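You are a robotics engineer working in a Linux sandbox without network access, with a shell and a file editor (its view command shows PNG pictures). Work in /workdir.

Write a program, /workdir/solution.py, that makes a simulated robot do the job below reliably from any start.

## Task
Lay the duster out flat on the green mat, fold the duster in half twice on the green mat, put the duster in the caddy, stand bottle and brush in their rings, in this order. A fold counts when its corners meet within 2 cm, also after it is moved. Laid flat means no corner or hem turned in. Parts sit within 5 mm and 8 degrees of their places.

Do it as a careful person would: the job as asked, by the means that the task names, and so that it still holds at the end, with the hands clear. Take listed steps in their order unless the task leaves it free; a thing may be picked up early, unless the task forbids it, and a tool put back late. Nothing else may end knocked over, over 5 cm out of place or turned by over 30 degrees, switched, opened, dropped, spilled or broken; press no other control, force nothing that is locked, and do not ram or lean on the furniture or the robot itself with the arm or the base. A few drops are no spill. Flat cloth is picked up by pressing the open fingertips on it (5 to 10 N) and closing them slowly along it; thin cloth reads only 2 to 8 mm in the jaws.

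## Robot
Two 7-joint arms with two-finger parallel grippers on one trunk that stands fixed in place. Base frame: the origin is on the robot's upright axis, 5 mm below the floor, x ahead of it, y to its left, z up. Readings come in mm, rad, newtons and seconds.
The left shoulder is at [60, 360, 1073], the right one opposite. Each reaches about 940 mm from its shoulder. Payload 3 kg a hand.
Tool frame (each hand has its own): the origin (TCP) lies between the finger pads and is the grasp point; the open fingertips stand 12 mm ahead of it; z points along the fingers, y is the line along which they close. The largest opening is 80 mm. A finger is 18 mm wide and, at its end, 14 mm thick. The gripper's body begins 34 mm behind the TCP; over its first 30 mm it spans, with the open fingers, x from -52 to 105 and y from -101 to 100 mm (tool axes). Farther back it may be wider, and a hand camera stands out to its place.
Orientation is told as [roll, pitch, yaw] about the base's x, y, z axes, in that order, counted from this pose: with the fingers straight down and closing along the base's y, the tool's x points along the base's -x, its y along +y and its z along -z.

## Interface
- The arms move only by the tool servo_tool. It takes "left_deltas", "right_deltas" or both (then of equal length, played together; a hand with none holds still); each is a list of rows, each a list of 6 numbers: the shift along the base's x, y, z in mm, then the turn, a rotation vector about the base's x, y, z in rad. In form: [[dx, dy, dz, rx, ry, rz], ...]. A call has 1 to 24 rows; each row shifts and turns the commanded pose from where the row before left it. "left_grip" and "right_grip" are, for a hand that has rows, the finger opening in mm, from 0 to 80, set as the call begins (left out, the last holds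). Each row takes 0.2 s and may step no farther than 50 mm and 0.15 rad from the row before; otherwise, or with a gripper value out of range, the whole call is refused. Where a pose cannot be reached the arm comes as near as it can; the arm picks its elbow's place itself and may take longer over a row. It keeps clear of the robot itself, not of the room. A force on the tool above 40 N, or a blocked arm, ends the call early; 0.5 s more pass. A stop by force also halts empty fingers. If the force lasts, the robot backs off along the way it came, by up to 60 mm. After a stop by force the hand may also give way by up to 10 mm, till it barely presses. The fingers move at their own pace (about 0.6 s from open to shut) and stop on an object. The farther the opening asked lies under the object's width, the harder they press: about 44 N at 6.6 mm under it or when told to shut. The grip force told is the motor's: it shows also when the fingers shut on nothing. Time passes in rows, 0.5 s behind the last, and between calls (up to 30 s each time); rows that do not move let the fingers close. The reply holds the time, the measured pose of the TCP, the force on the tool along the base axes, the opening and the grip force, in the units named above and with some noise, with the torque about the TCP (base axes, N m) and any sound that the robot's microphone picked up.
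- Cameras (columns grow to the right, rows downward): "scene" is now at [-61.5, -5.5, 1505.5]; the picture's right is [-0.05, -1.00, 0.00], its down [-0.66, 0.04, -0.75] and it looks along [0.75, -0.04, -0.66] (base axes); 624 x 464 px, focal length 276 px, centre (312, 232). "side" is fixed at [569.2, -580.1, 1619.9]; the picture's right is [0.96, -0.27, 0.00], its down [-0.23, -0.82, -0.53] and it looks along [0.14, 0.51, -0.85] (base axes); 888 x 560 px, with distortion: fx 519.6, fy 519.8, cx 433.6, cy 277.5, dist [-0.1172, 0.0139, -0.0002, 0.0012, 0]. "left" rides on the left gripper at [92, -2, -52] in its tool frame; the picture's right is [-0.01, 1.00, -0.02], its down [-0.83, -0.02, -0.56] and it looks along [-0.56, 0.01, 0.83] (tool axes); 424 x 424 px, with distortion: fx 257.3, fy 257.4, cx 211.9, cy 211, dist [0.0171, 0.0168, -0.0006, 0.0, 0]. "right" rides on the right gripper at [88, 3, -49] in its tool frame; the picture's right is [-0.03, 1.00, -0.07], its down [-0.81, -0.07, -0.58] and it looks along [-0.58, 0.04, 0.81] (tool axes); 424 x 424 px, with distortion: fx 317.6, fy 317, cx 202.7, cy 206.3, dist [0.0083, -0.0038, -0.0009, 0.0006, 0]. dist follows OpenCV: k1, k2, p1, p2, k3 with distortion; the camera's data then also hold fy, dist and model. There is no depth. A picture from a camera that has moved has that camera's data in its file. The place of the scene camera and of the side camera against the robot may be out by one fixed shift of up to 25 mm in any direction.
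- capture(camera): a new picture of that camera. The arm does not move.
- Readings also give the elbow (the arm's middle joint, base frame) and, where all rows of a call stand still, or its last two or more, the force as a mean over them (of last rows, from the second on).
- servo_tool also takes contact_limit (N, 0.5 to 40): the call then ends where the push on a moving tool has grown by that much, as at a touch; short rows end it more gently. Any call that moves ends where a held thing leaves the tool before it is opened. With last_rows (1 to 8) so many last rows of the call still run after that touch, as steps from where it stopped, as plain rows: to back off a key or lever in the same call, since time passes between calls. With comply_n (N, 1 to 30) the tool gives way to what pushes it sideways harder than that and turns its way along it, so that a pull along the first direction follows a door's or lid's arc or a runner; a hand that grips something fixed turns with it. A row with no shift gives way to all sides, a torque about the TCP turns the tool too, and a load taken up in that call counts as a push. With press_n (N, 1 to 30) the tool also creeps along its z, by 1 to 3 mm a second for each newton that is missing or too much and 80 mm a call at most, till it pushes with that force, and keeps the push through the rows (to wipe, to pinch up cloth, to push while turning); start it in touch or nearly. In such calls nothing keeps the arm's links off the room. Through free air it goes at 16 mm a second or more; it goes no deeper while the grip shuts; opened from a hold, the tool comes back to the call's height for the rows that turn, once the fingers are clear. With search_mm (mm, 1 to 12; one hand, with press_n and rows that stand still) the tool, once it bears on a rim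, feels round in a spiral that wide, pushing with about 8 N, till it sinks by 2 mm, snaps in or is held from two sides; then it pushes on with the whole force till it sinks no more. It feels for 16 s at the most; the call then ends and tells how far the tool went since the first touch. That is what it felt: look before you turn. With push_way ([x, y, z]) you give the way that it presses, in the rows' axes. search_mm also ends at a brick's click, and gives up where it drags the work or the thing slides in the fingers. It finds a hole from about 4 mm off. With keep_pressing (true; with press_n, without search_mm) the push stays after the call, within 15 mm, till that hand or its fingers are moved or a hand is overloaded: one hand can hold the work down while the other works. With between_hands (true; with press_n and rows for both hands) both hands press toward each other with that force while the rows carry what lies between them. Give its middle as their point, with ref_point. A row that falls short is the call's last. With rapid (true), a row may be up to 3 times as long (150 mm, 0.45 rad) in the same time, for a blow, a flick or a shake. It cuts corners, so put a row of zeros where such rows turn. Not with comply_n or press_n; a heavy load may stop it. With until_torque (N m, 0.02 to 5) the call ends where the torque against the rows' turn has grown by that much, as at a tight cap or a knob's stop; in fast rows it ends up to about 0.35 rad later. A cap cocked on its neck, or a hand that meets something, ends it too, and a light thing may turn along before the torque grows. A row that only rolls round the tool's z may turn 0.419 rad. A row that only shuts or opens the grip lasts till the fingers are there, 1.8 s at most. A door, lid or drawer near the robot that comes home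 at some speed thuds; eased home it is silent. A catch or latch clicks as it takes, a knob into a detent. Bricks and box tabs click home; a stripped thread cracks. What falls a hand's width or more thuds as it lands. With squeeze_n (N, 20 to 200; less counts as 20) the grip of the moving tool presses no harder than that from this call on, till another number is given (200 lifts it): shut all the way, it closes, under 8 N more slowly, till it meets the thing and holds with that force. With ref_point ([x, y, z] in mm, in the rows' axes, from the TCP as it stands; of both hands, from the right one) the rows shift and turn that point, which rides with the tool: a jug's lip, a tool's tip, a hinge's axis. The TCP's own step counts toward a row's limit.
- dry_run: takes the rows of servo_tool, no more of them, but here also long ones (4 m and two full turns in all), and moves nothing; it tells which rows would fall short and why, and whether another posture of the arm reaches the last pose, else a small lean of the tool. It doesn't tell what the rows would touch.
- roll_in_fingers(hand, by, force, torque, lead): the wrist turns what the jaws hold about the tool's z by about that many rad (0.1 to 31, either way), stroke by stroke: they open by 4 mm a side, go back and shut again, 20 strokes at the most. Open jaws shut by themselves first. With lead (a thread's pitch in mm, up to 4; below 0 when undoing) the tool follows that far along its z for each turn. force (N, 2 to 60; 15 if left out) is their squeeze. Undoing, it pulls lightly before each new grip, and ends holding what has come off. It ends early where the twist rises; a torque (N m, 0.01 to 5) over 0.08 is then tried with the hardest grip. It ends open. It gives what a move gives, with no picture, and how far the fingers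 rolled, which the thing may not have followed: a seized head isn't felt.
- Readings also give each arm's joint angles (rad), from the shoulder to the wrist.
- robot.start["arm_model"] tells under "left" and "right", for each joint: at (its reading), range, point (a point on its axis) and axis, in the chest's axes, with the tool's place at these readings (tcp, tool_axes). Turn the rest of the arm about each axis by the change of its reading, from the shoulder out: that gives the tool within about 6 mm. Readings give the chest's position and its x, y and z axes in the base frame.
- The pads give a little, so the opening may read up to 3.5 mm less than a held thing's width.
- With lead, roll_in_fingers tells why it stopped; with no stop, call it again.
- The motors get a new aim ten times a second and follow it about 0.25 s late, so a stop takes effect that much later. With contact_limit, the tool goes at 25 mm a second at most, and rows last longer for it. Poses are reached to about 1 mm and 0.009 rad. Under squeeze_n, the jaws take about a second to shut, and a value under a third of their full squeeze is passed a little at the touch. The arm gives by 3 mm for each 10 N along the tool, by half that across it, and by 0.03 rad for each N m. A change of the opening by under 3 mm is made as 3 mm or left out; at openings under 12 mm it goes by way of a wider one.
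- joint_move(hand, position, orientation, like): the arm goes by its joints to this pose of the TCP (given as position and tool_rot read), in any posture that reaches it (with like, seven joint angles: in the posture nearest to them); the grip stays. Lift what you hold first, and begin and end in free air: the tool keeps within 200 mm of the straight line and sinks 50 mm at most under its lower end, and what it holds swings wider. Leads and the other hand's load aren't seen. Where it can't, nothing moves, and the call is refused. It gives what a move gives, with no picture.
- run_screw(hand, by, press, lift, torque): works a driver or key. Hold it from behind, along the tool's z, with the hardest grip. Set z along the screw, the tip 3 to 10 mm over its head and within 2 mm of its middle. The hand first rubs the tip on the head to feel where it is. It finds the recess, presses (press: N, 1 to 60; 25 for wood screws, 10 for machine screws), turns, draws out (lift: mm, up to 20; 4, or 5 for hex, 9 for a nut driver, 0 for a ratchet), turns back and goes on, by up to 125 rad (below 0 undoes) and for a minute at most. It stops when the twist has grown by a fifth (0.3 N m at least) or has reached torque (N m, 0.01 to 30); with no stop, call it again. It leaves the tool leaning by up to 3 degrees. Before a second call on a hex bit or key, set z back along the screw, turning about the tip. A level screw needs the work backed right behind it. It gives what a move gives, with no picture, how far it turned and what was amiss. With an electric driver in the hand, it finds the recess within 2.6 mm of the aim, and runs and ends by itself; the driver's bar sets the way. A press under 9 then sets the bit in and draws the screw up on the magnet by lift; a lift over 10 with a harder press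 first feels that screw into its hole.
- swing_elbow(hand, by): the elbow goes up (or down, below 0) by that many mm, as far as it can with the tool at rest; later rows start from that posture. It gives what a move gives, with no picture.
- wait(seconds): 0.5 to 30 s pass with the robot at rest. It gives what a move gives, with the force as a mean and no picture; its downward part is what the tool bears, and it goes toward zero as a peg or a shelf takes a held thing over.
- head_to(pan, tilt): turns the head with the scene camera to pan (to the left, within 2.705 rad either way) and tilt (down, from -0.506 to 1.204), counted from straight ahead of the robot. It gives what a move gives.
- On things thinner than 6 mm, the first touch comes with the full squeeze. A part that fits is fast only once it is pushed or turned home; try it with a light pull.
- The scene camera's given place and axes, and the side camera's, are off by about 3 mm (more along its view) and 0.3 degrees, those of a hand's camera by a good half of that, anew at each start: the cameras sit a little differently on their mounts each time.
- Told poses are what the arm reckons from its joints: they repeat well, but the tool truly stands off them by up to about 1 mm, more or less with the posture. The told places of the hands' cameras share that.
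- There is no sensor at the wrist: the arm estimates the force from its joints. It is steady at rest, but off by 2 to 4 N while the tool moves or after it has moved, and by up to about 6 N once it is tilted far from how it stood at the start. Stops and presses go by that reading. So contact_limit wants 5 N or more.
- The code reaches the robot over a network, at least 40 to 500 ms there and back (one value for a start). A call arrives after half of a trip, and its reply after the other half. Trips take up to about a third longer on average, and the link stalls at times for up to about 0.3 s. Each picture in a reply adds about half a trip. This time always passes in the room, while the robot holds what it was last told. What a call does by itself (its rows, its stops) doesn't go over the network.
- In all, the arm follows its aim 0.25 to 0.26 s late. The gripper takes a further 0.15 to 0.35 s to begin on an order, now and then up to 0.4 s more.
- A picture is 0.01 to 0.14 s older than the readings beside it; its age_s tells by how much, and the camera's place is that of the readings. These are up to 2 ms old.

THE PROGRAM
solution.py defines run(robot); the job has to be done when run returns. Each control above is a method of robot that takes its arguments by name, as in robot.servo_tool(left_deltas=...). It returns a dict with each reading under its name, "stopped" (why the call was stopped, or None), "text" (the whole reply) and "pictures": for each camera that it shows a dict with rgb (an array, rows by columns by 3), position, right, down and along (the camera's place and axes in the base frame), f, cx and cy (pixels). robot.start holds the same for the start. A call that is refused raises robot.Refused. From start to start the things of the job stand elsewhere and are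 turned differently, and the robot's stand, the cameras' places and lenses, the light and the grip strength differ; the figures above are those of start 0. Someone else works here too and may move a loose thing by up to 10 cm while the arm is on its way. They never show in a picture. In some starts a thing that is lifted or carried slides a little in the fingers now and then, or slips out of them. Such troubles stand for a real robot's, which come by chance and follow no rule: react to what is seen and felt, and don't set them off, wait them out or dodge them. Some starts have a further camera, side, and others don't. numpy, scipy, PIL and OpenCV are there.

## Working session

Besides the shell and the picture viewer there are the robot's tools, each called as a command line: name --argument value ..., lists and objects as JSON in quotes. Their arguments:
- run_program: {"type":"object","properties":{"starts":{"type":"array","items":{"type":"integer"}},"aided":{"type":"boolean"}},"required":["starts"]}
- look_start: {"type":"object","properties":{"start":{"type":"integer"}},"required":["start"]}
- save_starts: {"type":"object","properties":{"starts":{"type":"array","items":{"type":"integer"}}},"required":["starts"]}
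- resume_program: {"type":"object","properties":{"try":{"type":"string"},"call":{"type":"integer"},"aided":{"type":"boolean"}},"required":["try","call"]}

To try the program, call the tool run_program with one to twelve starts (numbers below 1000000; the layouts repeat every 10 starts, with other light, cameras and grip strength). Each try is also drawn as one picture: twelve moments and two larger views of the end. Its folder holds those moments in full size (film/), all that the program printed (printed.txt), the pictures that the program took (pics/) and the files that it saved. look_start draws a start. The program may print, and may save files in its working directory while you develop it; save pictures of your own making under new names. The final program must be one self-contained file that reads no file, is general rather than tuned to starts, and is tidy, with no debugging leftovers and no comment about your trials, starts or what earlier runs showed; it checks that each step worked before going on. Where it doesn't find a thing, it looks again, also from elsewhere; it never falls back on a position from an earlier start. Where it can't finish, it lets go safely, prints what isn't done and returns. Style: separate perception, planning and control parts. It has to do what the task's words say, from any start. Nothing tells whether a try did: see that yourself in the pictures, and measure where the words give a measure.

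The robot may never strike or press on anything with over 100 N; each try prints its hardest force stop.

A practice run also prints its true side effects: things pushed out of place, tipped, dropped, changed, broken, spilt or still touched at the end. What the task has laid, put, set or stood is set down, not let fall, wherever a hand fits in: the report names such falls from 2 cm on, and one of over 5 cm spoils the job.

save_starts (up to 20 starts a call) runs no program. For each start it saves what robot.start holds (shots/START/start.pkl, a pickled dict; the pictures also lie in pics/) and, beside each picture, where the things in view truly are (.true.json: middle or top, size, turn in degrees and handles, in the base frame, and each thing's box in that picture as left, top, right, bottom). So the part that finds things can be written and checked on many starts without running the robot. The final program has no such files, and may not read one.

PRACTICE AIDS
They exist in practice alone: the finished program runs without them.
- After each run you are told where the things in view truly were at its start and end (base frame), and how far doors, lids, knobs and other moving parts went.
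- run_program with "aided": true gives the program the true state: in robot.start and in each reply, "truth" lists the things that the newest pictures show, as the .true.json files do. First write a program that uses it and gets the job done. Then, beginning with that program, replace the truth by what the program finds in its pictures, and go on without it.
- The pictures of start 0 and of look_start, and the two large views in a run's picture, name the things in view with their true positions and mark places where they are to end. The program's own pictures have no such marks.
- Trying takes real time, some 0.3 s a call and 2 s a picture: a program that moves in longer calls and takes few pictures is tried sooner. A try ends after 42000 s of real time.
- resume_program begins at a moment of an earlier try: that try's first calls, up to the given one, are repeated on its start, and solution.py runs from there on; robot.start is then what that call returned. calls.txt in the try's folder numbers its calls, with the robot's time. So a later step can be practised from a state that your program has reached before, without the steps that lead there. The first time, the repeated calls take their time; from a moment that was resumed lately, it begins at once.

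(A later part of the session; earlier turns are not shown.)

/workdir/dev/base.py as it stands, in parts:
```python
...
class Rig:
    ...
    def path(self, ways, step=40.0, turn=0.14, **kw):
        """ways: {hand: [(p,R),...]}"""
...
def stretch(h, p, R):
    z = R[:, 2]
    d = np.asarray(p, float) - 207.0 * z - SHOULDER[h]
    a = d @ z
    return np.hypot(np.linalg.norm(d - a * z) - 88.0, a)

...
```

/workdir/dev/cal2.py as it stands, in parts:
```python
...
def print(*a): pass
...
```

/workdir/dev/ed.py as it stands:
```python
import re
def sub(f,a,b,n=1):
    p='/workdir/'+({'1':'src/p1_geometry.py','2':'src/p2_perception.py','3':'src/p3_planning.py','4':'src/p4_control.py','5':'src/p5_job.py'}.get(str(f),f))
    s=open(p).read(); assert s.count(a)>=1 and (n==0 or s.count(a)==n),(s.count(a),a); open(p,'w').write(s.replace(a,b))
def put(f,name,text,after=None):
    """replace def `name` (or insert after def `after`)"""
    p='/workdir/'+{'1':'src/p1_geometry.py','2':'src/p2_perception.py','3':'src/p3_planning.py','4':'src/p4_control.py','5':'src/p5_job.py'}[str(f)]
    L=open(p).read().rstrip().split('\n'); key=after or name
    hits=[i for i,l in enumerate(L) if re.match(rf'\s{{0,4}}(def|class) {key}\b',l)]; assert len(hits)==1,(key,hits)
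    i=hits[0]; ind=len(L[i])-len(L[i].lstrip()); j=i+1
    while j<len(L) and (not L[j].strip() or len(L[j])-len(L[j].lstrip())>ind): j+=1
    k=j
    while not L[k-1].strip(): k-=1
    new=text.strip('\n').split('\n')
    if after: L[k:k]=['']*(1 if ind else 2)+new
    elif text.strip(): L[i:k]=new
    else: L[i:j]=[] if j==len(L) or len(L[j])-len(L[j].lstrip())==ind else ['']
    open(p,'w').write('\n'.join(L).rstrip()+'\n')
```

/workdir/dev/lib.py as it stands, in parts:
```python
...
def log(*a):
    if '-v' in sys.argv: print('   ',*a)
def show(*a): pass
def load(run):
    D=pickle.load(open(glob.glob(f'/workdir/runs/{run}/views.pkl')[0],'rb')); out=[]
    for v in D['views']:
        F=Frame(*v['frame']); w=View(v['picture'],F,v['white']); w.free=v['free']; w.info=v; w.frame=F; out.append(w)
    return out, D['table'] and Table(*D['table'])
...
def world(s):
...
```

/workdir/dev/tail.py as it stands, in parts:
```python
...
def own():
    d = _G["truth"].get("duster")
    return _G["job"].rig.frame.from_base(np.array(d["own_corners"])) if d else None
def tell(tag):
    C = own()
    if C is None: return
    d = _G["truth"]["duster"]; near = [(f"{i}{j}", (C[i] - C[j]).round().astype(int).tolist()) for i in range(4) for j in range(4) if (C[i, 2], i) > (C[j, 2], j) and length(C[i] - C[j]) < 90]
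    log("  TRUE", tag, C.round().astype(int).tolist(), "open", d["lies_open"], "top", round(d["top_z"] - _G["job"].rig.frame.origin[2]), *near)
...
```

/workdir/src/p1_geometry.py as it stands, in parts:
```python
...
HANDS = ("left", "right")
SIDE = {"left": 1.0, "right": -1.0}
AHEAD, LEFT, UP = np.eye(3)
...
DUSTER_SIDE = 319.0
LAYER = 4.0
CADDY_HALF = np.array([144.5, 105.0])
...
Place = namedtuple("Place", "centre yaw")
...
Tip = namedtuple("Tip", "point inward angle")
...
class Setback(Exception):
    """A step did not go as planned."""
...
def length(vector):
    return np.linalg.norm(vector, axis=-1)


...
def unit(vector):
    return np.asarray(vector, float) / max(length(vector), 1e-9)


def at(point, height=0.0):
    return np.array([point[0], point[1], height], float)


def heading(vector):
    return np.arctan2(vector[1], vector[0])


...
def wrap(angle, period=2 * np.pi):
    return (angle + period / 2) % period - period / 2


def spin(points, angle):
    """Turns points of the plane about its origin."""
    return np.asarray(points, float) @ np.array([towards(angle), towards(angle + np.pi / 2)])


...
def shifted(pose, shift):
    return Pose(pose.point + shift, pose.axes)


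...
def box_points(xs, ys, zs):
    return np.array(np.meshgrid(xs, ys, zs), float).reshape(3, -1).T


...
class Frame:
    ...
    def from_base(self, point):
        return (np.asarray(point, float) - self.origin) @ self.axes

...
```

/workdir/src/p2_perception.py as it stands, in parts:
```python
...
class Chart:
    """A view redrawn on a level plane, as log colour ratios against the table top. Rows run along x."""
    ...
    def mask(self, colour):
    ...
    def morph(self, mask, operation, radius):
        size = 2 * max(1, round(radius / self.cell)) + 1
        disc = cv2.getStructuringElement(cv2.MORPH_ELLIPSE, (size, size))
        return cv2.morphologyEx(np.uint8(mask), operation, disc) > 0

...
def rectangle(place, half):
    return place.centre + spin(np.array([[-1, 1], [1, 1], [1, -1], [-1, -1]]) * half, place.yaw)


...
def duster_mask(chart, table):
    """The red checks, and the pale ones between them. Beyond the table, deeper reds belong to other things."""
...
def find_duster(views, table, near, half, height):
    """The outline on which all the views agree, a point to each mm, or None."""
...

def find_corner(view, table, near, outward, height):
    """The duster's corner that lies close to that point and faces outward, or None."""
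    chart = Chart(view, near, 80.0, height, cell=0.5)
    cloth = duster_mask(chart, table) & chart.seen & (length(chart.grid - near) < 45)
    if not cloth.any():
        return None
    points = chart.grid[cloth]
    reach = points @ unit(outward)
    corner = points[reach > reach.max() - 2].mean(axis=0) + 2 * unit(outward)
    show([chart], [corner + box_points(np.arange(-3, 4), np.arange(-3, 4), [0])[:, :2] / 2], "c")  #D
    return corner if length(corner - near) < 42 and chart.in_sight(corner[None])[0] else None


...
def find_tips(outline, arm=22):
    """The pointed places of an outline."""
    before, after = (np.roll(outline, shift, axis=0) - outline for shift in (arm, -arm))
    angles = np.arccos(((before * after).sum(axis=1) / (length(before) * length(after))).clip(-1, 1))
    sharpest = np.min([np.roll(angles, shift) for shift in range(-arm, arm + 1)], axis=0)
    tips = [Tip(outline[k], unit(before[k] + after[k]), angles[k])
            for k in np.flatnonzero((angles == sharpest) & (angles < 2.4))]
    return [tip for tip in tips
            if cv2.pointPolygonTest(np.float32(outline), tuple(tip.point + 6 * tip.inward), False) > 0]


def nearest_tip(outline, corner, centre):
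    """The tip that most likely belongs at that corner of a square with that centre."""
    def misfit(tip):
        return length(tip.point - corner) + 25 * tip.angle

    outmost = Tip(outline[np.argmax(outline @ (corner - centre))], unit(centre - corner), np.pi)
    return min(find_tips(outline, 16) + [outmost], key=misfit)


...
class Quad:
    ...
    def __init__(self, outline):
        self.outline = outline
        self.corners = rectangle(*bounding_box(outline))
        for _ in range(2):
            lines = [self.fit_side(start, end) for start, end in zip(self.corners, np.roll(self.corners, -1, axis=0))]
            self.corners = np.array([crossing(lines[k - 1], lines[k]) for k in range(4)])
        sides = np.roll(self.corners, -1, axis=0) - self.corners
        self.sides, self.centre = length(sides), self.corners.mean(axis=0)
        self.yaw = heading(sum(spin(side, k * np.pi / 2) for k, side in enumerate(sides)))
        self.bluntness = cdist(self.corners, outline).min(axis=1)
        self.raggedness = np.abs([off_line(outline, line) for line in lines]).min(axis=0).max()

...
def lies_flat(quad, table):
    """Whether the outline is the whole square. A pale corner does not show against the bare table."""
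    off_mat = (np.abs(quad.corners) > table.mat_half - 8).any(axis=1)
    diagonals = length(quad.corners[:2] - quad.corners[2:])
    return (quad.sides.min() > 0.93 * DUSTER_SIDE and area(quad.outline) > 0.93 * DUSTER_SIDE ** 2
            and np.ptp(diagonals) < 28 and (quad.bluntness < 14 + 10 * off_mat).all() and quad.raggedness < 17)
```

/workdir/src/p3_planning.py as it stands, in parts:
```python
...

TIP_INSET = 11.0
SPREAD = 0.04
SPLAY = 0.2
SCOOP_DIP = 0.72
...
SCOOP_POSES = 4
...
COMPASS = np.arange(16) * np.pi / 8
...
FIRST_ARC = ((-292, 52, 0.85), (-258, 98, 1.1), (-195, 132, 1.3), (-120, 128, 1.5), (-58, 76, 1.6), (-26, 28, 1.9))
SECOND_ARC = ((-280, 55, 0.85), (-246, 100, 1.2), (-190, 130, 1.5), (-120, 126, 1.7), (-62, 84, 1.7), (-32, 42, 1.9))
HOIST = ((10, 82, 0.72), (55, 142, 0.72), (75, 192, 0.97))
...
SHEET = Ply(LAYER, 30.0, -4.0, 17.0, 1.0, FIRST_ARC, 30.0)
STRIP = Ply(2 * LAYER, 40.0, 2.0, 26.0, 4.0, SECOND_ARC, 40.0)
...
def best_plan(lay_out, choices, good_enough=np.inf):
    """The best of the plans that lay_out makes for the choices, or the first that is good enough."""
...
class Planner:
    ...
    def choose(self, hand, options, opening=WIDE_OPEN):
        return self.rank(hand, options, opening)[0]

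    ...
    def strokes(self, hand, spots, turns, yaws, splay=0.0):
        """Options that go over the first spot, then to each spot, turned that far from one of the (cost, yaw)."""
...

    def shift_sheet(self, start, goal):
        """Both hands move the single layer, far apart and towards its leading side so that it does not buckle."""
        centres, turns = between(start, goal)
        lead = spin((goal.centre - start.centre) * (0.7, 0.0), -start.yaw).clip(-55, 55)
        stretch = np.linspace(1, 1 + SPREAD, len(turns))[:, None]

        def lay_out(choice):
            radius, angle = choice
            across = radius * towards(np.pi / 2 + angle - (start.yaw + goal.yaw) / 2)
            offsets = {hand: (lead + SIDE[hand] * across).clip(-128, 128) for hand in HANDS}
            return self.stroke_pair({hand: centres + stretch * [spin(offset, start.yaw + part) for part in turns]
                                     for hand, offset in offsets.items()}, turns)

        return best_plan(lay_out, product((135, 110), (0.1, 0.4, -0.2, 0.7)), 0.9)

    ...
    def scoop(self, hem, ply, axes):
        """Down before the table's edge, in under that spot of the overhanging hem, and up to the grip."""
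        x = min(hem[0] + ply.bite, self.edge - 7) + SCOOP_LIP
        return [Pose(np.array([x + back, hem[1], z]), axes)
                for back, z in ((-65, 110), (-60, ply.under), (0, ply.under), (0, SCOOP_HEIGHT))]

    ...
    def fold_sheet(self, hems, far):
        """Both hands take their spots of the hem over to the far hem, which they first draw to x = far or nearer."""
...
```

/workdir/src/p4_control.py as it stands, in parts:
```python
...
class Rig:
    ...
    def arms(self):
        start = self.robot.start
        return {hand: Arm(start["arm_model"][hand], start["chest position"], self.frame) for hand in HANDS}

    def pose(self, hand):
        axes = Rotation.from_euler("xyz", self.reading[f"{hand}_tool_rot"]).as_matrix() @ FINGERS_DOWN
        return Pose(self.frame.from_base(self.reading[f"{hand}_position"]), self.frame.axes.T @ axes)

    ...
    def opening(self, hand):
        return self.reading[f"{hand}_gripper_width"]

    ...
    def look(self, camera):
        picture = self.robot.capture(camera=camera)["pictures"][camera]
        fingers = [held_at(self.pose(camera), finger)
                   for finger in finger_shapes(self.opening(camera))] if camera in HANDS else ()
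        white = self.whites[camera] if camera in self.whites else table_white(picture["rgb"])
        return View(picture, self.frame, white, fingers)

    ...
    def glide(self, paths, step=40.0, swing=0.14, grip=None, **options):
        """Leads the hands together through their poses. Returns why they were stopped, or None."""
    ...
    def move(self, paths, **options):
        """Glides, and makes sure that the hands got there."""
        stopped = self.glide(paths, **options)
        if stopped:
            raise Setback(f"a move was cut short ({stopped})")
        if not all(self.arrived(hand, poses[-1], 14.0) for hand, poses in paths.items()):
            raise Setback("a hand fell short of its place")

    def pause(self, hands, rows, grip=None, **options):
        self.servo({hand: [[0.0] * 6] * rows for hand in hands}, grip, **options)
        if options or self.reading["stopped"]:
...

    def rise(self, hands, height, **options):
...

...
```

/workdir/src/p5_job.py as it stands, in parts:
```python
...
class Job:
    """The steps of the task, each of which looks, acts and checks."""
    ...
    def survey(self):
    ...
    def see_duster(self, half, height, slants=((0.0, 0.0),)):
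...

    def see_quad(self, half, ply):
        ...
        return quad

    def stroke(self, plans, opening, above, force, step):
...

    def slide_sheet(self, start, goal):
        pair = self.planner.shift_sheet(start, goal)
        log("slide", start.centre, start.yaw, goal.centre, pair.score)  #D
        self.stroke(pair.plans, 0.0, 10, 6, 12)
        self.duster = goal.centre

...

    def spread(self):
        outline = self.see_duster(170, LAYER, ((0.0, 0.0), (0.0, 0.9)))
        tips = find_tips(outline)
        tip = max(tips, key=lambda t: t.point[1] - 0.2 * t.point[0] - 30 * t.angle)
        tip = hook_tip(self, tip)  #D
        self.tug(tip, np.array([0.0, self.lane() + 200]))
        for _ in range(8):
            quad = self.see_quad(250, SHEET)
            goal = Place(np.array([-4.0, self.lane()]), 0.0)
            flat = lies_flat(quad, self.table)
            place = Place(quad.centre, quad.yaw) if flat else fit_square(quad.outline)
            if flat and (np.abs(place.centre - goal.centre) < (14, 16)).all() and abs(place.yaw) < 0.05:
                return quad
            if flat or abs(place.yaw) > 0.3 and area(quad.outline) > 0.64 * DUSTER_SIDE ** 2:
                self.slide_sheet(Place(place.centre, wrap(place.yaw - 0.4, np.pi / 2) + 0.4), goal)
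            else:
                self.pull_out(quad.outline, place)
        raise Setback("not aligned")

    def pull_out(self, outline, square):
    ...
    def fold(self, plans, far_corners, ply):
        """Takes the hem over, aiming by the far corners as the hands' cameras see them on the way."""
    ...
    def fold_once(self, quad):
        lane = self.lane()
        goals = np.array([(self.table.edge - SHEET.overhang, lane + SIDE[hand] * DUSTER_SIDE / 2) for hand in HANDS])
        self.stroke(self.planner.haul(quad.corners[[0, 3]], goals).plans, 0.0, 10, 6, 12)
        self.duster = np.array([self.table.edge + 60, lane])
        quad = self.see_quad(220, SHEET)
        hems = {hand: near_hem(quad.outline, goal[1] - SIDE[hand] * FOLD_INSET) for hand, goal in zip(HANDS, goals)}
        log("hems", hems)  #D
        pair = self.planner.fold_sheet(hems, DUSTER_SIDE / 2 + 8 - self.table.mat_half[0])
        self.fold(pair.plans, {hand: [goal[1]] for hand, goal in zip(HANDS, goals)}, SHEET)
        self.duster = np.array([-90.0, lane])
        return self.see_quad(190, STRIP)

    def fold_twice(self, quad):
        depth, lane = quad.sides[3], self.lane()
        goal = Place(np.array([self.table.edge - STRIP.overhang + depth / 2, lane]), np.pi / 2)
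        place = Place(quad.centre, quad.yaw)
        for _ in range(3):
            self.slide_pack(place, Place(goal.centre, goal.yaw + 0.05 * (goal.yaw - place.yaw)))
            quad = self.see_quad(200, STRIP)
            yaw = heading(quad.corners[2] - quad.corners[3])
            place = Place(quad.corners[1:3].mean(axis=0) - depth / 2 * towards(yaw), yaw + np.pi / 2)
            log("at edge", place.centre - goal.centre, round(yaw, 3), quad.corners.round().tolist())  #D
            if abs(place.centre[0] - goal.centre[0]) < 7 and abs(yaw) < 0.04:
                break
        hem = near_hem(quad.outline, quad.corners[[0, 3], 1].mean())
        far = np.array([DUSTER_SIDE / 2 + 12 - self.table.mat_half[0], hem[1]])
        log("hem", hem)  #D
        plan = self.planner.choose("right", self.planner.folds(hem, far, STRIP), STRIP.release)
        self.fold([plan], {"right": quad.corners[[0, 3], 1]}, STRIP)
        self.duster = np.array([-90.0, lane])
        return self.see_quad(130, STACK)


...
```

```bash
cd /workdir && cp -r src tmp/src_030 && cat > tmp/e.py <<'E'
exec(open('/workdir/dev/ed.py').read())
put(2,'nearest_tip','''
def four_tips(outline):
    """The corners of the largest quadrilateral in the outline: near left, far left, far right, near right.

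    A duster that lies askew is taken to be turned anticlockwise.
    """
    hull = cv2.convexHull(np.float32(outline[::2]))[:, 0].astype(float)
    spans = hull - hull[:, None]
    areas = np.einsum("ijx,ikx->ijk", spin(spans, np.pi / 2), spans)
    first, third = np.unravel_index(np.ptp(areas, axis=2).argmax(), areas.shape[:2])
    points = hull[[first, areas[first, third].argmax(), third, areas[first, third].argmin()]]
    return min((np.roll(points, k, axis=0) for k in range(4)), key=lambda corners: abs(square_yaw(corners) - 0.4))


def square_yaw(corners):
    sides = np.roll(corners, -1, axis=0) - corners
    return heading(sum(spin(side, k * np.pi / 2) for k, side in enumerate(sides)))
''')
sub(2,'''        sides = np.roll(self.corners, -1, axis=0) - self.corners
        self.sides, self.centre = length(sides), self.corners.mean(axis=0)
        self.yaw = heading(sum(spin(side, k * np.pi / 2) for k, side in enumerate(sides)))
''','''        self.sides = length(np.roll(self.corners, -1, axis=0) - self.corners)
        self.centre, self.yaw = self.corners.mean(axis=0), square_yaw(self.corners)
''')
sub(2,'(angles < 2.4)','(angles < 2.8)')
put(2,'find_far_hem','''
def find_far_hem(view, table, near, height):
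    """The x of the hem that runs across, close to that point, with the mat beyond it; or None."""
    chart = Chart(view, near, np.array([40.0, 70.0]), height)
    cloth = duster_mask(chart, table) & chart.seen
    mat = chart.morph(chart.mask("green"), cv2.MORPH_CLOSE, 2) & ~cloth
    border = cloth[:-6] & cloth[2:-4] & ~cloth[3:-3] & mat[6:]
    show([chart], [np.repeat(chart.grid[3:-3][border], 3, axis=0)], "c")  #D
    return np.median(chart.grid[3:-3, :, 0][border]) if border.sum() > 25 else None
''',after='find_corner')
put(3,'shift_sheet','')
sub(3,'SPREAD = 0.04\n','')
put(3,'drawn_along','''
def drawn_along(corners, index, goals):
    """Where the four corners come to lie when one is drawn to each of the goals, as the cloth does not stretch."""
    moved = np.tile(np.roll(corners, -index, axis=0), (len(goals), 1, 1))
    for share in np.linspace(0.25, 1, 4):
        moved[:, 0] = corners[index] + share * (goals - corners[index])
        for lead, follower in ((0, 1), (0, 3), (0, 2), (1, 2), (3, 2)):
            span = moved[:, follower] - moved[:, lead]
            taut = DUSTER_SIDE * (1.0 if (follower - lead) % 2 else np.sqrt(2))
            moved[:, follower] -= span * (1 - taut / np.maximum(length(span), taut))[:, None]
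    return np.roll(moved, index, axis=1)


def disorder(corners, targets):
    """How far sets of four corners are from their targets, and from spanning the whole square."""
    spans, wanted = (length(points[..., None, :] - points[..., None, :, :]) for points in (corners, targets))
    return ((corners - targets) ** 2).sum(axis=(-1, -2)) + ((wanted - spans).clip(0) ** 2).sum(axis=(-1, -2))
''',after='between')
put(3,'tug','''
    def tug(self, tip, goal, inward, insets):
        """Shut fingers press on the cloth that far within the tip, and draw the tip to the goal, facing that way."""
        yaws = [(0.25 * np.sin(yaw) ** 2, heading(tip.inward) + yaw) for yaw in COMPASS]
        turns = np.linspace(0, wrap(heading(inward) - heading(tip.inward)), 6)

        def lay_out(choice):
            short, inset, hand = choice
            spots = np.linspace(tip.point + inset * tip.inward, goal + inset * inward - (short, 0), 6)
            spots[:, 0] = spots[:, 0].clip(self.edge + 12)
            plan = self.choose(hand, self.strokes(hand, spots, turns, yaws), 0.0)
            return plan._replace(score=plan.score - (short + inset - TIP_INSET) / 100)

        return best_plan(lay_out, product((0, 15, 30, 45, 60, 80, 100, 130), insets, HANDS[::-1]), 0.0)

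    def next_tugs(self, corners, targets):
        """For each corner the goal that does most to bring all four to their targets, as (index, goal), best first."""
        shifts = box_points(*[np.arange(-120.0, 121.0, 6.0)] * 2, [0])[:, :2]
        choices = []
        for index, target in enumerate(targets):
            goals = target + shifts
            away = np.min([length(goals - arm.shoulder[:2]) for arm in self.arms.values()], axis=0)
            goals = goals[(goals[:, 0] > self.edge + 4) & (goals[:, 1] < targets[:, 1].max() + 15) & (away < TUG_REACH)]
            if len(goals):
                remains = disorder(drawn_along(corners, index, goals), targets)
                choices.append((remains.min(), index, goals[remains.argmin()]))
        return [choice[1:] for choice in sorted(choices)]
''')
sub(3,'TIP_INSET = 11.0\n','TIP_INSET = 13.0\nTUG_REACH = 900.0\n')
sub(3,'(-62, 84, 1.7), (-32, 42, 1.9))','(-62, 84, 1.6), (-36, 42, 1.9))')
put(5,'tug','''
    def tug(self, plan):
        log("tug", plan.hand, plan.poses[1].point[:2].round(), plan.poses[-1].point[:2].round(), round(np.arccos(-plan.poses[-1].axes[2, 2]), 1))  #D
        self.stroke([plan], 0.0, 14, 7, 12)
''')
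put(5,'slide_sheet','')
put(5,'pull_out','')
put(5,'spread','''
    def spread(self):
        outline = self.see_duster(170, LAYER, ((0.0, 0.0), (0.0, 0.9)))
        tip = max(find_tips(outline), key=lambda t: t.point[1] - 0.2 * t.point[0] - 30 * t.angle)
        tip = hook_tip(self, tip)  #D
        self.tug(self.planner.tug(tip, np.array([100.0, self.lane() + DUSTER_SIDE / 2 + 15]), unit((-0.6, -1)), [TIP_INSET]))
        self.duster = np.array([30.0, self.lane() - 30])
        for _ in range(10):
            quad = self.see_quad(250, SHEET)
            goal = Place(np.array([-14.0, self.lane()]), 0.0)
            corners, targets = four_tips(quad.outline), rectangle(goal, DUSTER_SIDE / 2)
            corners = np.where(length(corners - quad.corners)[:, None] < 20, quad.corners, corners)
            if lies_flat(quad, self.table) and (np.abs(corners - targets) < 18).all():
                return quad
            index, goal = self.planner.next_tugs(corners, targets)[0]
            tip = Tip(corners[index], unit(corners[index - 2] - corners[index]), np.pi / 2)
            self.tug(self.planner.tug(tip, goal, unit(targets[index - 2] - targets[index]), (20, 34, 48, 62)))
        raise Setback("not aligned")
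''')
put(5,'fold','''
    def take_over(self, plans):
        """Carries the hem up to the last pose but one, from where the far hem can be seen."""
        self.rig.move({plan.hand: plan.poses[SCOOP_POSES:-1] for plan in plans}, step=18)

    def lay_hem(self, plans, shifts, ply):
        rig, hands = self.rig, [plan.hand for plan in plans]
        rig.move({plan.hand: [shifted(plan.poses[-1], at(shift))] for plan, shift in zip(plans, shifts)}, step=12)
        log("release", np.round(shifts).tolist(), [(rig.opening(hand), rig.pose(hand).point) for hand in hands])  #D
        peek(self, hands)  #D
        rig.pause(hands, 2, grip=ply.release)
        rig.rise(hands, 70, step=12)

    def tauten(self, plans):
        """Draws the held hem taut, and returns the plans with the hands that far apart."""
        rig = self.rig
        rig.glide({hand: [shifted(rig.aims[hand], 14 * SIDE[hand] * LEFT)] for hand in HANDS}, step=1.5, contact_limit=5)
        gain = np.mean([SIDE[plan.hand] * (rig.aims[plan.hand].point - plan.poses[0].point)[1] for plan in plans]) - 2.5
        return [plan._replace(poses=[shifted(pose, gain * SIDE[plan.hand] * LEFT) for pose in plan.poses])
                for plan in plans]
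''')
sub(5,'''        pair = self.planner.fold_sheet(hems, DUSTER_SIDE / 2 + 8 - self.table.mat_half[0])
        self.fold(pair.plans, {hand: [goal[1]] for hand, goal in zip(HANDS, goals)}, SHEET)
''','''        plans = self.planner.fold_sheet(hems, DUSTER_SIDE / 2 + 8 - self.table.mat_half[0]).plans
        self.scoop(plans, SHEET)
        plans = self.tauten(plans)
        self.take_over(plans)
        misses = []
        for plan in plans:
            expected = np.array([plan.poses[-2].point[0] - SHEET.path[-2][0], lane + SIDE[plan.hand] * DUSTER_SIDE / 2])
            corner = find_corner(self.rig.look(plan.hand), self.table, expected, (1.0, SIDE[plan.hand]), SHEET.height)
            log("corner", plan.hand, expected, corner)  #D
            misses.append(np.zeros(2) if corner is None else corner - expected)
        self.lay_hem(plans, [(1.3 * miss[0], np.mean(misses, axis=0)[1]) for miss in misses], SHEET)
''')
sub(5,'''        self.fold([plan], {"right": quad.corners[[0, 3], 1]}, STRIP)
''','''        self.scoop([plan], STRIP)
        self.take_over([plan])
        seen = find_far_hem(self.rig.look(plan.hand), self.table, far, STRIP.height)
        log("far hem", far, seen)  #D
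        self.lay_hem([plan], [(0.0 if seen is None else 2 * (seen - far[0]), 0.0)], STRIP)
''')
E
python tmp/e.py; cat > dev/x1.py <<'E'
PEEK = False
def peek(job, hands): tell("peek")
def hook_tip(job, tip):
    C = own(); log("tip error", tip.point - C[2, :2], tip.inward, tip.angle)
    return tip
E
cat > dev/x3.py <<'E'
def _run(robot):
    job = Job(robot); job.survey(); job.spread()
E
python dev/build.py dev/x1.py dev/x3.py; cat > tmp/t.py <<'E'
exec(open('/workdir/dev/lib.py').read())
for s in range(10):
    P,C,parts,F=world(s); V,table=load(f'030_start4{s}'); t=time.time()
    vs=[v for v in V if v.info['camera']=='right' and v.info['n']==0][-2:]; T=vs[0].frame.from_base(vs[0].info['truth']['duster']['own_corners'])[:,:2]
    o=find_duster(vs,table,T.mean(0),230.,LAYER); tip=max(find_tips(o),key=lambda t: t.point[1]-0.2*t.point[0]-30*t.angle)
    lane=min(-35,rectangle(C,CADDY_HALF)[:,1].min()-185)
    p=P.tug(tip,np.array([100.,lane+175]),unit((-.6,-1)),[TIP_INSET])
    v=[v for v in V if v.info['camera']=='right' and v.info['n']==2][-1]; o=find_duster([v],table,(0,-50),310.,LAYER); c=four_tips(o)
    print(s,(tip.point-T[2]).round(),tip.inward,round(tip.angle,1),p.hand,p.poses[-1].point.round(),round(p.score,1),c.round().tolist(),P.next_tugs(c,rectangle(Place(np.array([-14,lane]),0),159.5))[0],round(time.time()-t,1))
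E
python tmp/t.py
```

```text
1300 lines
0 [7. 5.] [ 0.45 -0.89] 2.6 right [ 73. 127.  22.] 0.7 [[-202.0, 64.0], [29.0, 180.0], [145.0, -99.0], [-85.0, -203.0]] (3, array([-143.5, -230.5])) 0.6
1 [ 4. -1.] [ 0.75 -0.66] 1.8 right [  9. 127.  22.] 0.4 [[-171.0, -101.0], [5.0, 146.0], [216.0, -80.0], [27.0, -292.0]] (0, array([-203.5,   34.5])) 1.1
2 [2. 1.] [ 0.52 -0.85] 1.9 right [ 73. 126.  23.] 0.6 [[-161.0, -93.0], [-3.0, 177.0], [238.0, -28.0], [42.0, -260.0]] (0, array([-203.5,   40.5])) 0.5
3 [-1.  2.] [ 0.11 -0.99] 1.7 right [ 93. 116.  16.] 1.4 [[-209.0, -97.0], [-2.0, 145.0], [136.0, -121.0], [-16.0, -304.0]] (0, array([-203.5 ,   45.21])) 0.3
4 [-4.  3.] [-0.19 -0.98] 1.6 right [ 89. 115.  21.] 1.3 [[-223.0, -64.0], [-0.0, 156.0], [180.0, -104.0], [-51.0, -270.0]] (0, array([-203.5 ,   46.04])) 0.3
5 [ 2. -0.] [ 0.11 -0.99] 1.5 right [ 88. 127.  22.] 1.1 [[-148.0, -102.0], [1.0, 172.0], [224.0, -55.0], [90.0, -254.0]] (0, array([-203.5,   34.5])) 0.3
6 [ 1. -1.] [ 0.44 -0.9 ] 1.7 right [ 59. 127.  22.] 0.8 [[-188.0, -63.0], [5.0, 180.0], [161.0, -87.0], [24.0, -260.0]] (0, array([-203.5,   64.5])) 0.7
7 [1. 2.] [ 0.57 -0.82] 2.1 right [ 73. 127.  23.] 0.5 [[-165.0, -87.0], [-4.0, 177.0], [189.0, -47.0], [73.0, -258.0]] (0, array([-203.5,   40.5])) 0.5
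8 [1. 1.] [ 0.6 -0.8] 1.9 right [ 58. 127.  22.] 0.6 [[-167.0, -86.0], [-4.0, 177.0], [228.0, -34.0], [54.0, -266.0]] (0, array([-203.5,   34.5])) 0.7
9 [ 6. 23.] [-0.87 -0.5 ] 1.4 right [ 92. 128.  18.] 1.4 [[-175.0, 11.0], [-0.0, 201.0], [226.0, -10.0], [29.0, -207.0]] (3, array([ -83.5, -242.5])) 0.3
```

```bash
cd /workdir && python - <<'E'
exec(open('/workdir/dev/ed.py').read())
sub(5,'        tip = hook_tip(self, tip)  #D\n','        tip = tip._replace(inward=unit(tip.inward + 0.6 * unit(self.duster - tip.point)))\n        tip = hook_tip(self, tip)  #D\n')
E
python dev/build.py dev/x1.py dev/x3.py
```

```text
1301 lines
```

run_program --starts '[40,41,43,45,46,47,49]' --aided true

```text
start 40: the program ran to its end; ended at 113 s after 60 calls; force stops 0; side effects: none; picture: runs/031_start40/film.png
truly, at the start (base frame, mm): duster middle [757.0, -393.0, 763.0], its own corners [[747.0, -414.0, 747.0], [868.0, -434.0, 748.0], [732.0, -291.0, 749.0], [609.0, -460.0, 749.0]], 36% lying open; green mat top [772.0, -140.0, 745.0], turned -85.0 degrees; caddy top [666.0, 158.0, 749.0], turned -84.0 degrees; caddy middle [706.0, 162.0, 765.0], turned -84.0 degrees; shelf cleaner bottle middle [794.0, 369.0, 816.0], turned -98.0 degrees; round shelf brush middle [667.0, 312.0, 793.0], turned -75.0 degrees
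truly, at the end (base frame, mm): duster middle [759.0, -176.0, 749.0], its own corners [[621.0, -350.0, 748.0], [928.0, -306.0, 748.0], [892.0, 0.0, 752.0], [589.0, -38.0, 750.0]], 98% lying open; green mat top [772.0, -140.0, 745.0], turned -85.0 degrees; caddy top [666.0, 158.0, 749.0], turned -84.0 degrees; caddy middle [706.0, 162.0, 765.0], turned -84.0 degrees; shelf cleaner bottle middle [794.0, 369.0, 816.0], turned -98.0 degrees; round shelf brush middle [667.0, 312.0, 793.0], turned -75.0 degrees

start 41: the program ran to its end; ended at 224 s after 102 calls; force stops 0; side effects: none; picture: runs/031_start41/film.png
truly, at the start (base frame, mm): duster middle [824.0, -272.0, 763.0], its own corners [[815.0, -294.0, 745.0], [937.0, -311.0, 745.0], [765.0, -173.0, 747.0], [689.0, -323.0, 748.0]], 32% lying open; green mat top [754.0, 8.0, 742.0], turned -80.0 degrees; caddy top [721.0, 304.0, 746.0], turned -60.0 degrees; caddy middle [756.0, 324.0, 762.0], turned -60.0 degrees; shelf cleaner bottle middle [732.0, 487.0, 813.0], turned -61.0 degrees; round shelf brush middle [619.0, 444.0, 790.0], turned -88.0 degrees; ceiling light switch middle [768.0, -605.0, 1145.0], turned to 7.0 degrees (shut -7.0, open 7.0)
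truly, at the end (base frame, mm): duster middle [743.0, -24.0, 746.0], its own corners [[622.0, -211.0, 745.0], [927.0, -137.0, 745.0], [870.0, 161.0, 747.0], [564.0, 101.0, 748.0]], 99% lying open; green mat top [754.0, 8.0, 742.0], turned -80.0 degrees; caddy top [721.0, 304.0, 746.0], turned -60.0 degrees; caddy middle [756.0, 324.0, 762.0], turned -60.0 degrees; shelf cleaner bottle middle [732.0, 487.0, 813.0], turned -61.0 degrees; round shelf brush middle [619.0, 444.0, 790.0], turned -88.0 degrees
truly, parts that move: ceiling light switch turns from -7 (shut) to 7 (open) degrees: 7 at the start, 7 to 7 on the way, 7 at the end

start 43: the program ran to its end; ended at 127 s after 73 calls; force stops 0; side effects: none; picture: runs/031_start43/film.png
truly, at the start (base frame, mm): duster middle [597.0, -685.0, 766.0], its own corners [[579.0, -695.0, 751.0], [664.0, -781.0, 749.0], [639.0, -544.0, 752.0], [443.0, -654.0, 751.0]], 34% lying open; green mat top [666.0, -400.0, 747.0], turned -98.0 degrees; caddy top [678.0, -126.0, 751.0], turned -76.0 degrees; caddy middle [716.0, -116.0, 767.0], turned -76.0 degrees; shelf cleaner bottle middle [786.0, 93.0, 818.0], turned -71.0 degrees; round shelf brush middle [681.0, 102.0, 795.0], turned -79.0 degrees
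truly, at the end (base frame, mm): duster middle [640.0, -440.0, 750.0], its own corners [[463.0, -572.0, 750.0], [774.0, -619.0, 750.0], [819.0, -307.0, 753.0], [509.0, -259.0, 752.0]], 100% lying open; green mat top [666.0, -400.0, 747.0], turned -98.0 degrees; caddy top [678.0, -126.0, 751.0], turned -76.0 degrees; caddy middle [716.0, -116.0, 767.0], turned -76.0 degrees; shelf cleaner bottle middle [786.0, 93.0, 818.0], turned -71.0 degrees; round shelf brush middle [681.0, 102.0, 795.0], turned -79.0 degrees

start 45: the program ran to its end; ended at 132 s after 64 calls; force stops 0; side effects: none; picture: runs/031_start45/film.png
truly, at the start (base frame, mm): duster middle [831.0, -393.0, 756.0], its own corners [[811.0, -406.0, 739.0], [896.0, -488.0, 739.0], [844.0, -273.0, 741.0], [685.0, -360.0, 741.0]], 33% lying open; green mat top [770.0, -208.0, 736.0], turned -89.0 degrees; caddy top [757.0, 81.0, 740.0], turned -79.0 degrees; caddy middle [796.0, 88.0, 756.0], turned -79.0 degrees; shelf cleaner bottle middle [813.0, 277.0, 807.0], turned -110.0 degrees; round shelf brush middle [689.0, 265.0, 784.0], turned -75.0 degrees
truly, at the end (base frame, mm): duster middle [762.0, -244.0, 741.0], its own corners [[603.0, -401.0, 739.0], [915.0, -396.0, 739.0], [912.0, -84.0, 743.0], [607.0, -86.0, 741.0]], 100% lying open; green mat top [770.0, -208.0, 736.0], turned -89.0 degrees; caddy top [757.0, 81.0, 740.0], turned -79.0 degrees; caddy middle [796.0, 88.0, 756.0], turned -79.0 degrees; shelf cleaner bottle middle [813.0, 277.0, 807.0], turned -110.0 degrees; round shelf brush middle [689.0, 265.0, 784.0], turned -75.0 degrees
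truly, parts that move: ceiling light switch turns from -7 (shut) to 7 (open) degrees: 7 at the start, 7 to 7 on the way, 7 at the end; shelf light switch turns from -7 (shut) to 7 (open) degrees: 7 at the start, 7 to 7 on the way, 7 at the end

start 46: the program ran to its end; ended at 251 s after 121 calls; force stops 0; side effects: none; picture: runs/031_start46/film.png
truly, at the start (base frame, mm): duster middle [766.0, -407.0, 751.0], its own corners [[746.0, -419.0, 734.0], [843.0, -494.0, 734.0], [769.0, -278.0, 735.0], [604.0, -402.0, 736.0]], 34% lying open; green mat top [775.0, -153.0, 731.0], turned -90.0 degrees; caddy top [710.0, 172.0, 735.0], turned -90.0 degrees; caddy middle [750.0, 172.0, 751.0], turned -90.0 degrees; shelf cleaner bottle middle [845.0, 346.0, 802.0], turned -115.0 degrees; round shelf brush middle [703.0, 339.0, 779.0], turned -67.0 degrees
truly, at the end (base frame, mm): duster middle [744.0, -187.0, 735.0], its own corners [[592.0, -351.0, 734.0], [908.0, -334.0, 734.0], [891.0, -19.0, 738.0], [584.0, -34.0, 736.0]], 100% lying open; green mat top [775.0, -153.0, 731.0], turned -90.0 degrees; caddy top [710.0, 172.0, 735.0], turned -90.0 degrees; caddy middle [750.0, 172.0, 751.0], turned -90.0 degrees; shelf cleaner bottle middle [845.0, 346.0, 802.0], turned -115.0 degrees; round shelf brush middle [703.0, 339.0, 779.0], turned -67.0 degrees
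truly, parts that move: shelf light switch turns from -7 (shut) to 7 (open) degrees: 7 at the start, 7 to 7 on the way, 7 at the end; ceiling light switch turns from -7 (shut) to 7 (open) degrees: 7 at the start, 7 to 7 on the way, 7 at the end

start 47: the program ran to its end; ended at 169 s after 79 calls; force stops 0; side effects: none; picture: runs/031_start47/film.png
truly, at the start (base frame, mm): duster middle [817.0, -388.0, 759.0], its own corners [[807.0, -412.0, 742.0], [927.0, -447.0, 742.0], [790.0, -278.0, 744.0], [664.0, -430.0, 744.0]], 35% lying open; green mat top [762.0, -110.0, 740.0], turned -84.0 degrees; caddy top [655.0, 175.0, 743.0], turned -81.0 degrees; caddy middle [694.0, 181.0, 759.0], turned -81.0 degrees; shelf cleaner bottle middle [783.0, 353.0, 810.0], turned -99.0 degrees; round shelf brush middle [634.0, 378.0, 787.0], turned -112.0 degrees
truly, at the end (base frame, mm): duster middle [745.0, -149.0, 744.0], its own corners [[613.0, -326.0, 742.0], [922.0, -280.0, 742.0], [878.0, 29.0, 747.0], [571.0, -14.0, 744.0]], 100% lying open; green mat top [762.0, -110.0, 740.0], turned -84.0 degrees; caddy top [655.0, 175.0, 743.0], turned -81.0 degrees; caddy middle [694.0, 181.0, 759.0], turned -81.0 degrees; shelf cleaner bottle middle [783.0, 353.0, 810.0], turned -99.0 degrees; round shelf brush middle [634.0, 378.0, 787.0], turned -112.0 degrees

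start 49: the program ran to its end; ended at 131 s after 66 calls; force stops 0; side effects: none; picture: runs/031_start49/film.png
truly, at the start (base frame, mm): duster middle [689.0, -484.0, 767.0], its own corners [[679.0, -503.0, 752.0], [801.0, -534.0, 752.0], [644.0, -389.0, 752.0], [541.0, -527.0, 754.0]], 34% lying open; green mat top [719.0, -251.0, 749.0], turned -100.0 degrees; caddy top [740.0, 66.0, 753.0], turned -107.0 degrees; caddy middle [778.0, 54.0, 769.0], turned -107.0 degrees; shelf cleaner bottle middle [866.0, 223.0, 820.0], turned -104.0 degrees; round shelf brush middle [769.0, 231.0, 797.0], turned -86.0 degrees
truly, at the end (base frame, mm): duster middle [709.0, -299.0, 753.0], its own corners [[528.0, -428.0, 752.0], [833.0, -476.0, 752.0], [882.0, -167.0, 764.0], [579.0, -118.0, 754.0]], 100% lying open; green mat top [719.0, -251.0, 749.0], turned -100.0 degrees; caddy top [740.0, 66.0, 753.0], turned -107.0 degrees; caddy middle [778.0, 54.0, 769.0], turned -107.0 degrees; shelf cleaner bottle middle [866.0, 223.0, 820.0], turned -104.0 degrees; round shelf brush middle [769.0, 231.0, 797.0], turned -86.0 degrees
```

```bash
cd /workdir && cat > dev/sp.py <<'E'
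import sys,glob,re
for d in sorted(glob.glob(f'/workdir/runs/{sys.argv[1]}*')):
    print('==',d.split('start')[1]); line=''
    for l in open(d+'/log.txt'):
        l=re.sub(r'^\[[^]]*\] *','',l.rstrip()); l=re.sub(r'(\d)\.(?=[ \]])',r'\1',l); l=re.sub(r' +',' ',l).replace('[ ','[').replace(', ',',').replace(' ]',']')
        if l.startswith('TRUE v'): line+=re.sub(r'TRUE |open ','',l).replace('],[',' ').replace('[[','').replace(']]',' |')[:75]
        elif l.startswith('quad'): line+=' | '+' '.join(l.split()[4:])
        elif re.match('tug|unroll|.*Setback:|.*Error|posture|STOP|END|hems',l):
            print(line,'>',l[:90]); line=''
            if l.startswith('hems'): break
E
python dev/sp.py 031
```

```text
== 40
v2 -49,-272,2 70,-302,3 -53,-148,4 -190,-306,4 | 0.36 top 59 > tug right [-41 -155] [86 125] 0.7
v3 -45,-297,3 214,-163,3 105,126,7 -163,-20,5 | 0.93 top 15 | [322 315 293 306] [6 2 0 12] 8 0.93 > tug right [-155 -30] [-177 61] 0.0
v4 -130,-238,3 173,-175,3 119,128,7 -181,72,5 | 0.98 top 13 | [321 309 323 314] [2 3 7 15] 11 0.99 > tug right [-171 57] [-165 91] 0.0
v5 -159,-208,3 150,-180,3 128,128,7 -172,105,5 | 0.98 top 16 | [317 308 325 317] [1 3 6 11] 12 0.99 > tug right [-163 91] [-165 103] 0.0
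v6 -169,-197,3 141,-180,3 132,128,7 -173,117,5 | 0.98 top 13 | [317 308 324 321] [1 2 5 6] 10 1.0 > END calls 60
== 41
v2 6,-307,3 123,-345,3 -22,-179,5 -123,-313,6 | 0.32 top 59 > tug right [-10 -190] [9 129] 0.4
v3 11,-311,3 209,-102,3 15,142,5 -186,-95,6 | 0.89 top 13 | [313 312 278 287] [3 1 0 5] 10 0.87 > tug right [-166 -99] [-189 29] 0.0
v4 -106,-255,3 183,-126,3 35,150,5 -200,46,6 | 0.9 top 18 | [278 300 323 295] [7 1 12 19] 20 0.88 > tug left [44 114] [100 126] 0.1
v5 -103,-242,3 183,-126,3 100,156,5 -192,60,6 | 0.94 top 8 | [308 305 303 307] [5 6 12 19] 13 0.92 > tug right [-77 -218] [-123 -219] 0.0
v6 -154,-233,3 154,-167,3 99,139,5 -192,60,6 | 0.92 top 11 | [288 316 303 297] [5 1 3 8] 10 0.9 > tug right [-167 45] [-189 89] 0.0
v7 -182,-207,3 130,-169,3 99,138,5 -210,106,6 | 0.98 top 7 | [315 302 311 315] [1 0 5 10] 10 0.95 > tug left [90 115] [106 126] 0.2
v8 -178,-199,3 131,-168,3 113,144,5 -196,114,6 | 0.97 top 7 | [311 313 306 314] [0 3 2 6] 7 0.96 > tug right [92 -141] [105 -152] 0.6
v9 -168,-202,3 144,-172,3 114,139,5 -195,113,6 | 0.99 top 6 | [306 320 313 313] [1 2 5 2] 8 0.97 > tug left [97 124] [122 121] 0.3
v10 -169,-191,3 144,-172,3 140,131,5 -171,126,6 | 0.99 top 8 | [306 313 310 317] [1 2 5 3] 11 0.96 > END calls 102
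== 43
v2 -45,-309,4 52,-382,2 -8,-151,5 -186,-289,4 | 0.34 top 60 > tug right [-8 -161] [93 107] 0.0
v3 -26,-322,3 137,-195,6 95,113,5 -167,-58,4 | 0.82 top 25 | [336 322 237 302] [5 13 16 9] 13 0.84 > tug right [-156 -65] [-183 59] 0.0
v4 -143,-246,3 135,-194,5 119,115,5 -189,67,5 | 0.91 top 28 | [304 314 290 311] [35 1 8 15] 25 0.91 > tug right [-155 22] [-189 77] 0.0
v5 -209,-192,3 103,-179,3 95,132,6 -217,124,5 | 0.98 top 9 | [324 311 317 324] [0 2 4 11] 9 1.0 > tug right [94 -168] [113 -184] 0.0
v6 -193,-202,3 121,-192,3 107,123,6 -208,112,5 | 0.99 top 7 | [322 319 318 320] [3 1 2 12] 9 1.01 > tug right [93 110] [119 101] 0.0
v7 -194,-194,3 122,-194,3 132,113,6 -183,123,5 | 0.99 top 9 | [322 313 314 323] [5 1 1 15] 11 1.0 > tug right [104 -183] [119 -196] 0.0
v8 -178,-205,3 136,-205,3 135,110,6 -179,112,5 | 1.0 top 8 | [320 322 317 316] [4 1 1 10] 7 1.0 > END calls 73
== 45
v2 38,-199,3 122,-282,3 73,-66,5 -87,-151,5 | 0.33 top 59 > tug right [74 -81] [88 129] 0.5
v3 79,-285,3 211,-152,5 100,136,7 -130,-66,6 | 0.81 top 38 | [338 310 225 310] [13 14 1 13] 11 0.82 > tug right [-126 -79] [-165 65] 0.0
v4 -97,-232,3 199,-154,3 135,141,7 -160,75,5 | 0.93 top 30 | [313 309 299 309] [2 21 5 16] 15 0.93 > tug right [-85 -217] [-129 -214] 0.0
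v5 -140,-224,3 170,-191,3 141,122,7 -158,84,5 | 0.97 top 18 | [316 318 315 307] [1 4 5 12] 9 0.97 > tug right [-152 67] [-159 95] 0.0
v6 -160,-203,3 151,-190,3 142,121,7 -164,110,5 | 0.98 top 16 | [322 316 318 309] [1 6 5 4] 10 0.99 > tug right [-155 92] [-153 107] 0.0
v7 -170,-191,3 142,-190,3 144,122,7 -161,124,5 | 1.0 top 17 | [321 313 319 316] [1 5 5 4] 9 1.0 > END calls 64
== 46
v2 -25,-266,3 72,-341,3 -2,-125,4 -167,-249,5 | 0.34 top 60 > tug right [0 -139] [72 128] 0.6
v3 -14,-292,3 165,-160,3 93,140,5 -166,-30,5 | 0.84 top 28 | [316 312 247 303] [6 8 6 11] 11 0.84 > tug right [-156 -39] [-189 65] 0.0
v4 -124,-232,3 156,-156,5 108,141,5 -194,76,5 | 0.89 top 31 | [297 308 285 311] [0 1 6 15] 19 0.9 > tug right [-119 -213] [-147 -214] 0.0
v5 -155,-229,3 154,-171,3 111,126,5 -194,77,5 | 0.93 top 30 | [296 314 301 311] [1 4 0 12] 14 0.92 > tug right [-179 66] [-189 89] 0.0
v6 -174,-214,3 138,-175,3 107,130,6 -202,100,5 | 0.98 top 11 | [318 311 314 313] [0 4 5 10] 8 0.97 > tug right [81 104] [90 106] 0.8
v7 -173,-210,3 138,-175,3 117,133,7 -194,105,5 | 0.99 top 11 | [316 315 313 316] [1 1 3 11] 8 0.97 > tug right [-183 90] [-177 107] 0.0
v8 -184,-196,3 130,-178,3 118,133,7 -186,120,5 | 0.98 top 16 | [310 314 318 317] [1 2 4 13] 11 0.97 > tug right [117 -166] [121 -172] 0.4
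v9 -182,-197,3 134,-182,3 118,133,7 -186,120,5 | 0.99 top 16 | [312 319 317 316] [1 2 4 12] 9 0.98 > tug right [89 105] [90 106] 0.8
v10 -182,-197,3 134,-182,3 120,133,7 -186,120,5 | 0.99 top 14 | [313 319 316 316] [0 2 3 11] 8 0.99 > tug right [118 -171] [121 -172] 0.4
v11 -179,-198,3 137,-181,3 120,133,7 -187,119,5 | 1.0 top 14 | [313 320 317 317] [1 1 4 10] 8 0.99 > tug right [89 106] [90 106] 0.8
v12 -179,-198,3 137,-181,3 121,133,7 -187,119,5 | 1.0 top 14 | [313 320 316 317] [1 0 4 8] 7 0.99 > tug right [89 106] [90 106] 0.8
 > <run_path>.Setback: not aligned
 > END calls 121
== 47
v2 10,-304,2 126,-351,2 7,-169,4 -134,-307,4 | 0.35 top 59 > tug right [12 -179] [72 125] 0.6
v3 39,-315,2 194,-161,4 86,126,7 -147,-75,4 | 0.84 top 29 | [332 314 245 312] [7 11 10 12] 10 0.85 > tug right [-138 -83] [-189 43] 0.0
v4 -112,-254,2 184,-164,2 108,130,7 -190,52,4 | 0.98 top 10 | [319 310 320 312] [2 7 4 14] 10 0.98 > tug right [-178 37] [-177 79] 0.0
v5 -152,-220,2 154,-174,2 114,133,7 -185,92,4 | 0.97 top 14 | [314 314 324 309] [2 4 6 17] 12 0.98 > tug right [-174 74] [-177 97] 0.0
v6 -174,-198,2 134,-175,2 118,133,7 -186,115,4 | 0.97 top 12 | [319 310 316 315] [1 3 4 4] 8 0.98 > tug right [122 -163] [125 -176] 0.5
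v7 -174,-198,2 139,-185,2 121,130,6 -186,115,4 | 0.99 top 10 | [321 320 316 313] [1 4 2 3] 8 0.99 > tug right [87 95] [92 93] 0.7
v8 -174,-198,2 139,-185,2 127,127,7 -183,116,4 | 1.0 top 10 | [322 318 315 317] [2 4 0 3] 7 1.0 > END calls 79
== 49
v2 5,-255,3 131,-264,3 -49,-149,3 -127,-303,5 | 0.34 top 56 > tug right [-48 -146] [92 128] 0.1
v3 -25,-254,3 237,-139,3 89,128,3 -133,30,4 | 0.9 top 27 | [292 318 300 303] [4 23 9 15] 20 0.89 > tug right [-22 -235] [-93 -240] 0.0
v4 -100,-256,3 199,-193,3 146,112,15 -135,42,5 | 0.94 top 15 | [299 317 306 303] [3 8 3 9] 7 0.92 > tug right [-126 32] [-153 86] 0.0
v5 -137,-218,3 170,-195,3 147,117,15 -158,95,5 | 0.99 top 15 | [323 313 319 313] [2 9 6 13] 10 0.98 > tug right [-127 -202] [-141 -198] 0.0
v6 -151,-215,3 159,-203,3 148,111,15 -158,95,5 | 0.99 top 15 | [318 316 317 311] [1 6 6 10] 7 0.98 > tug right [-150 84] [-153 98] 0.0
v7 -157,-207,3 152,-201,3 146,111,15 -160,107,5 | 1.0 top 15 | [321 314 319 314] [2 8 6 4] 8 0.99 > END calls 66
```

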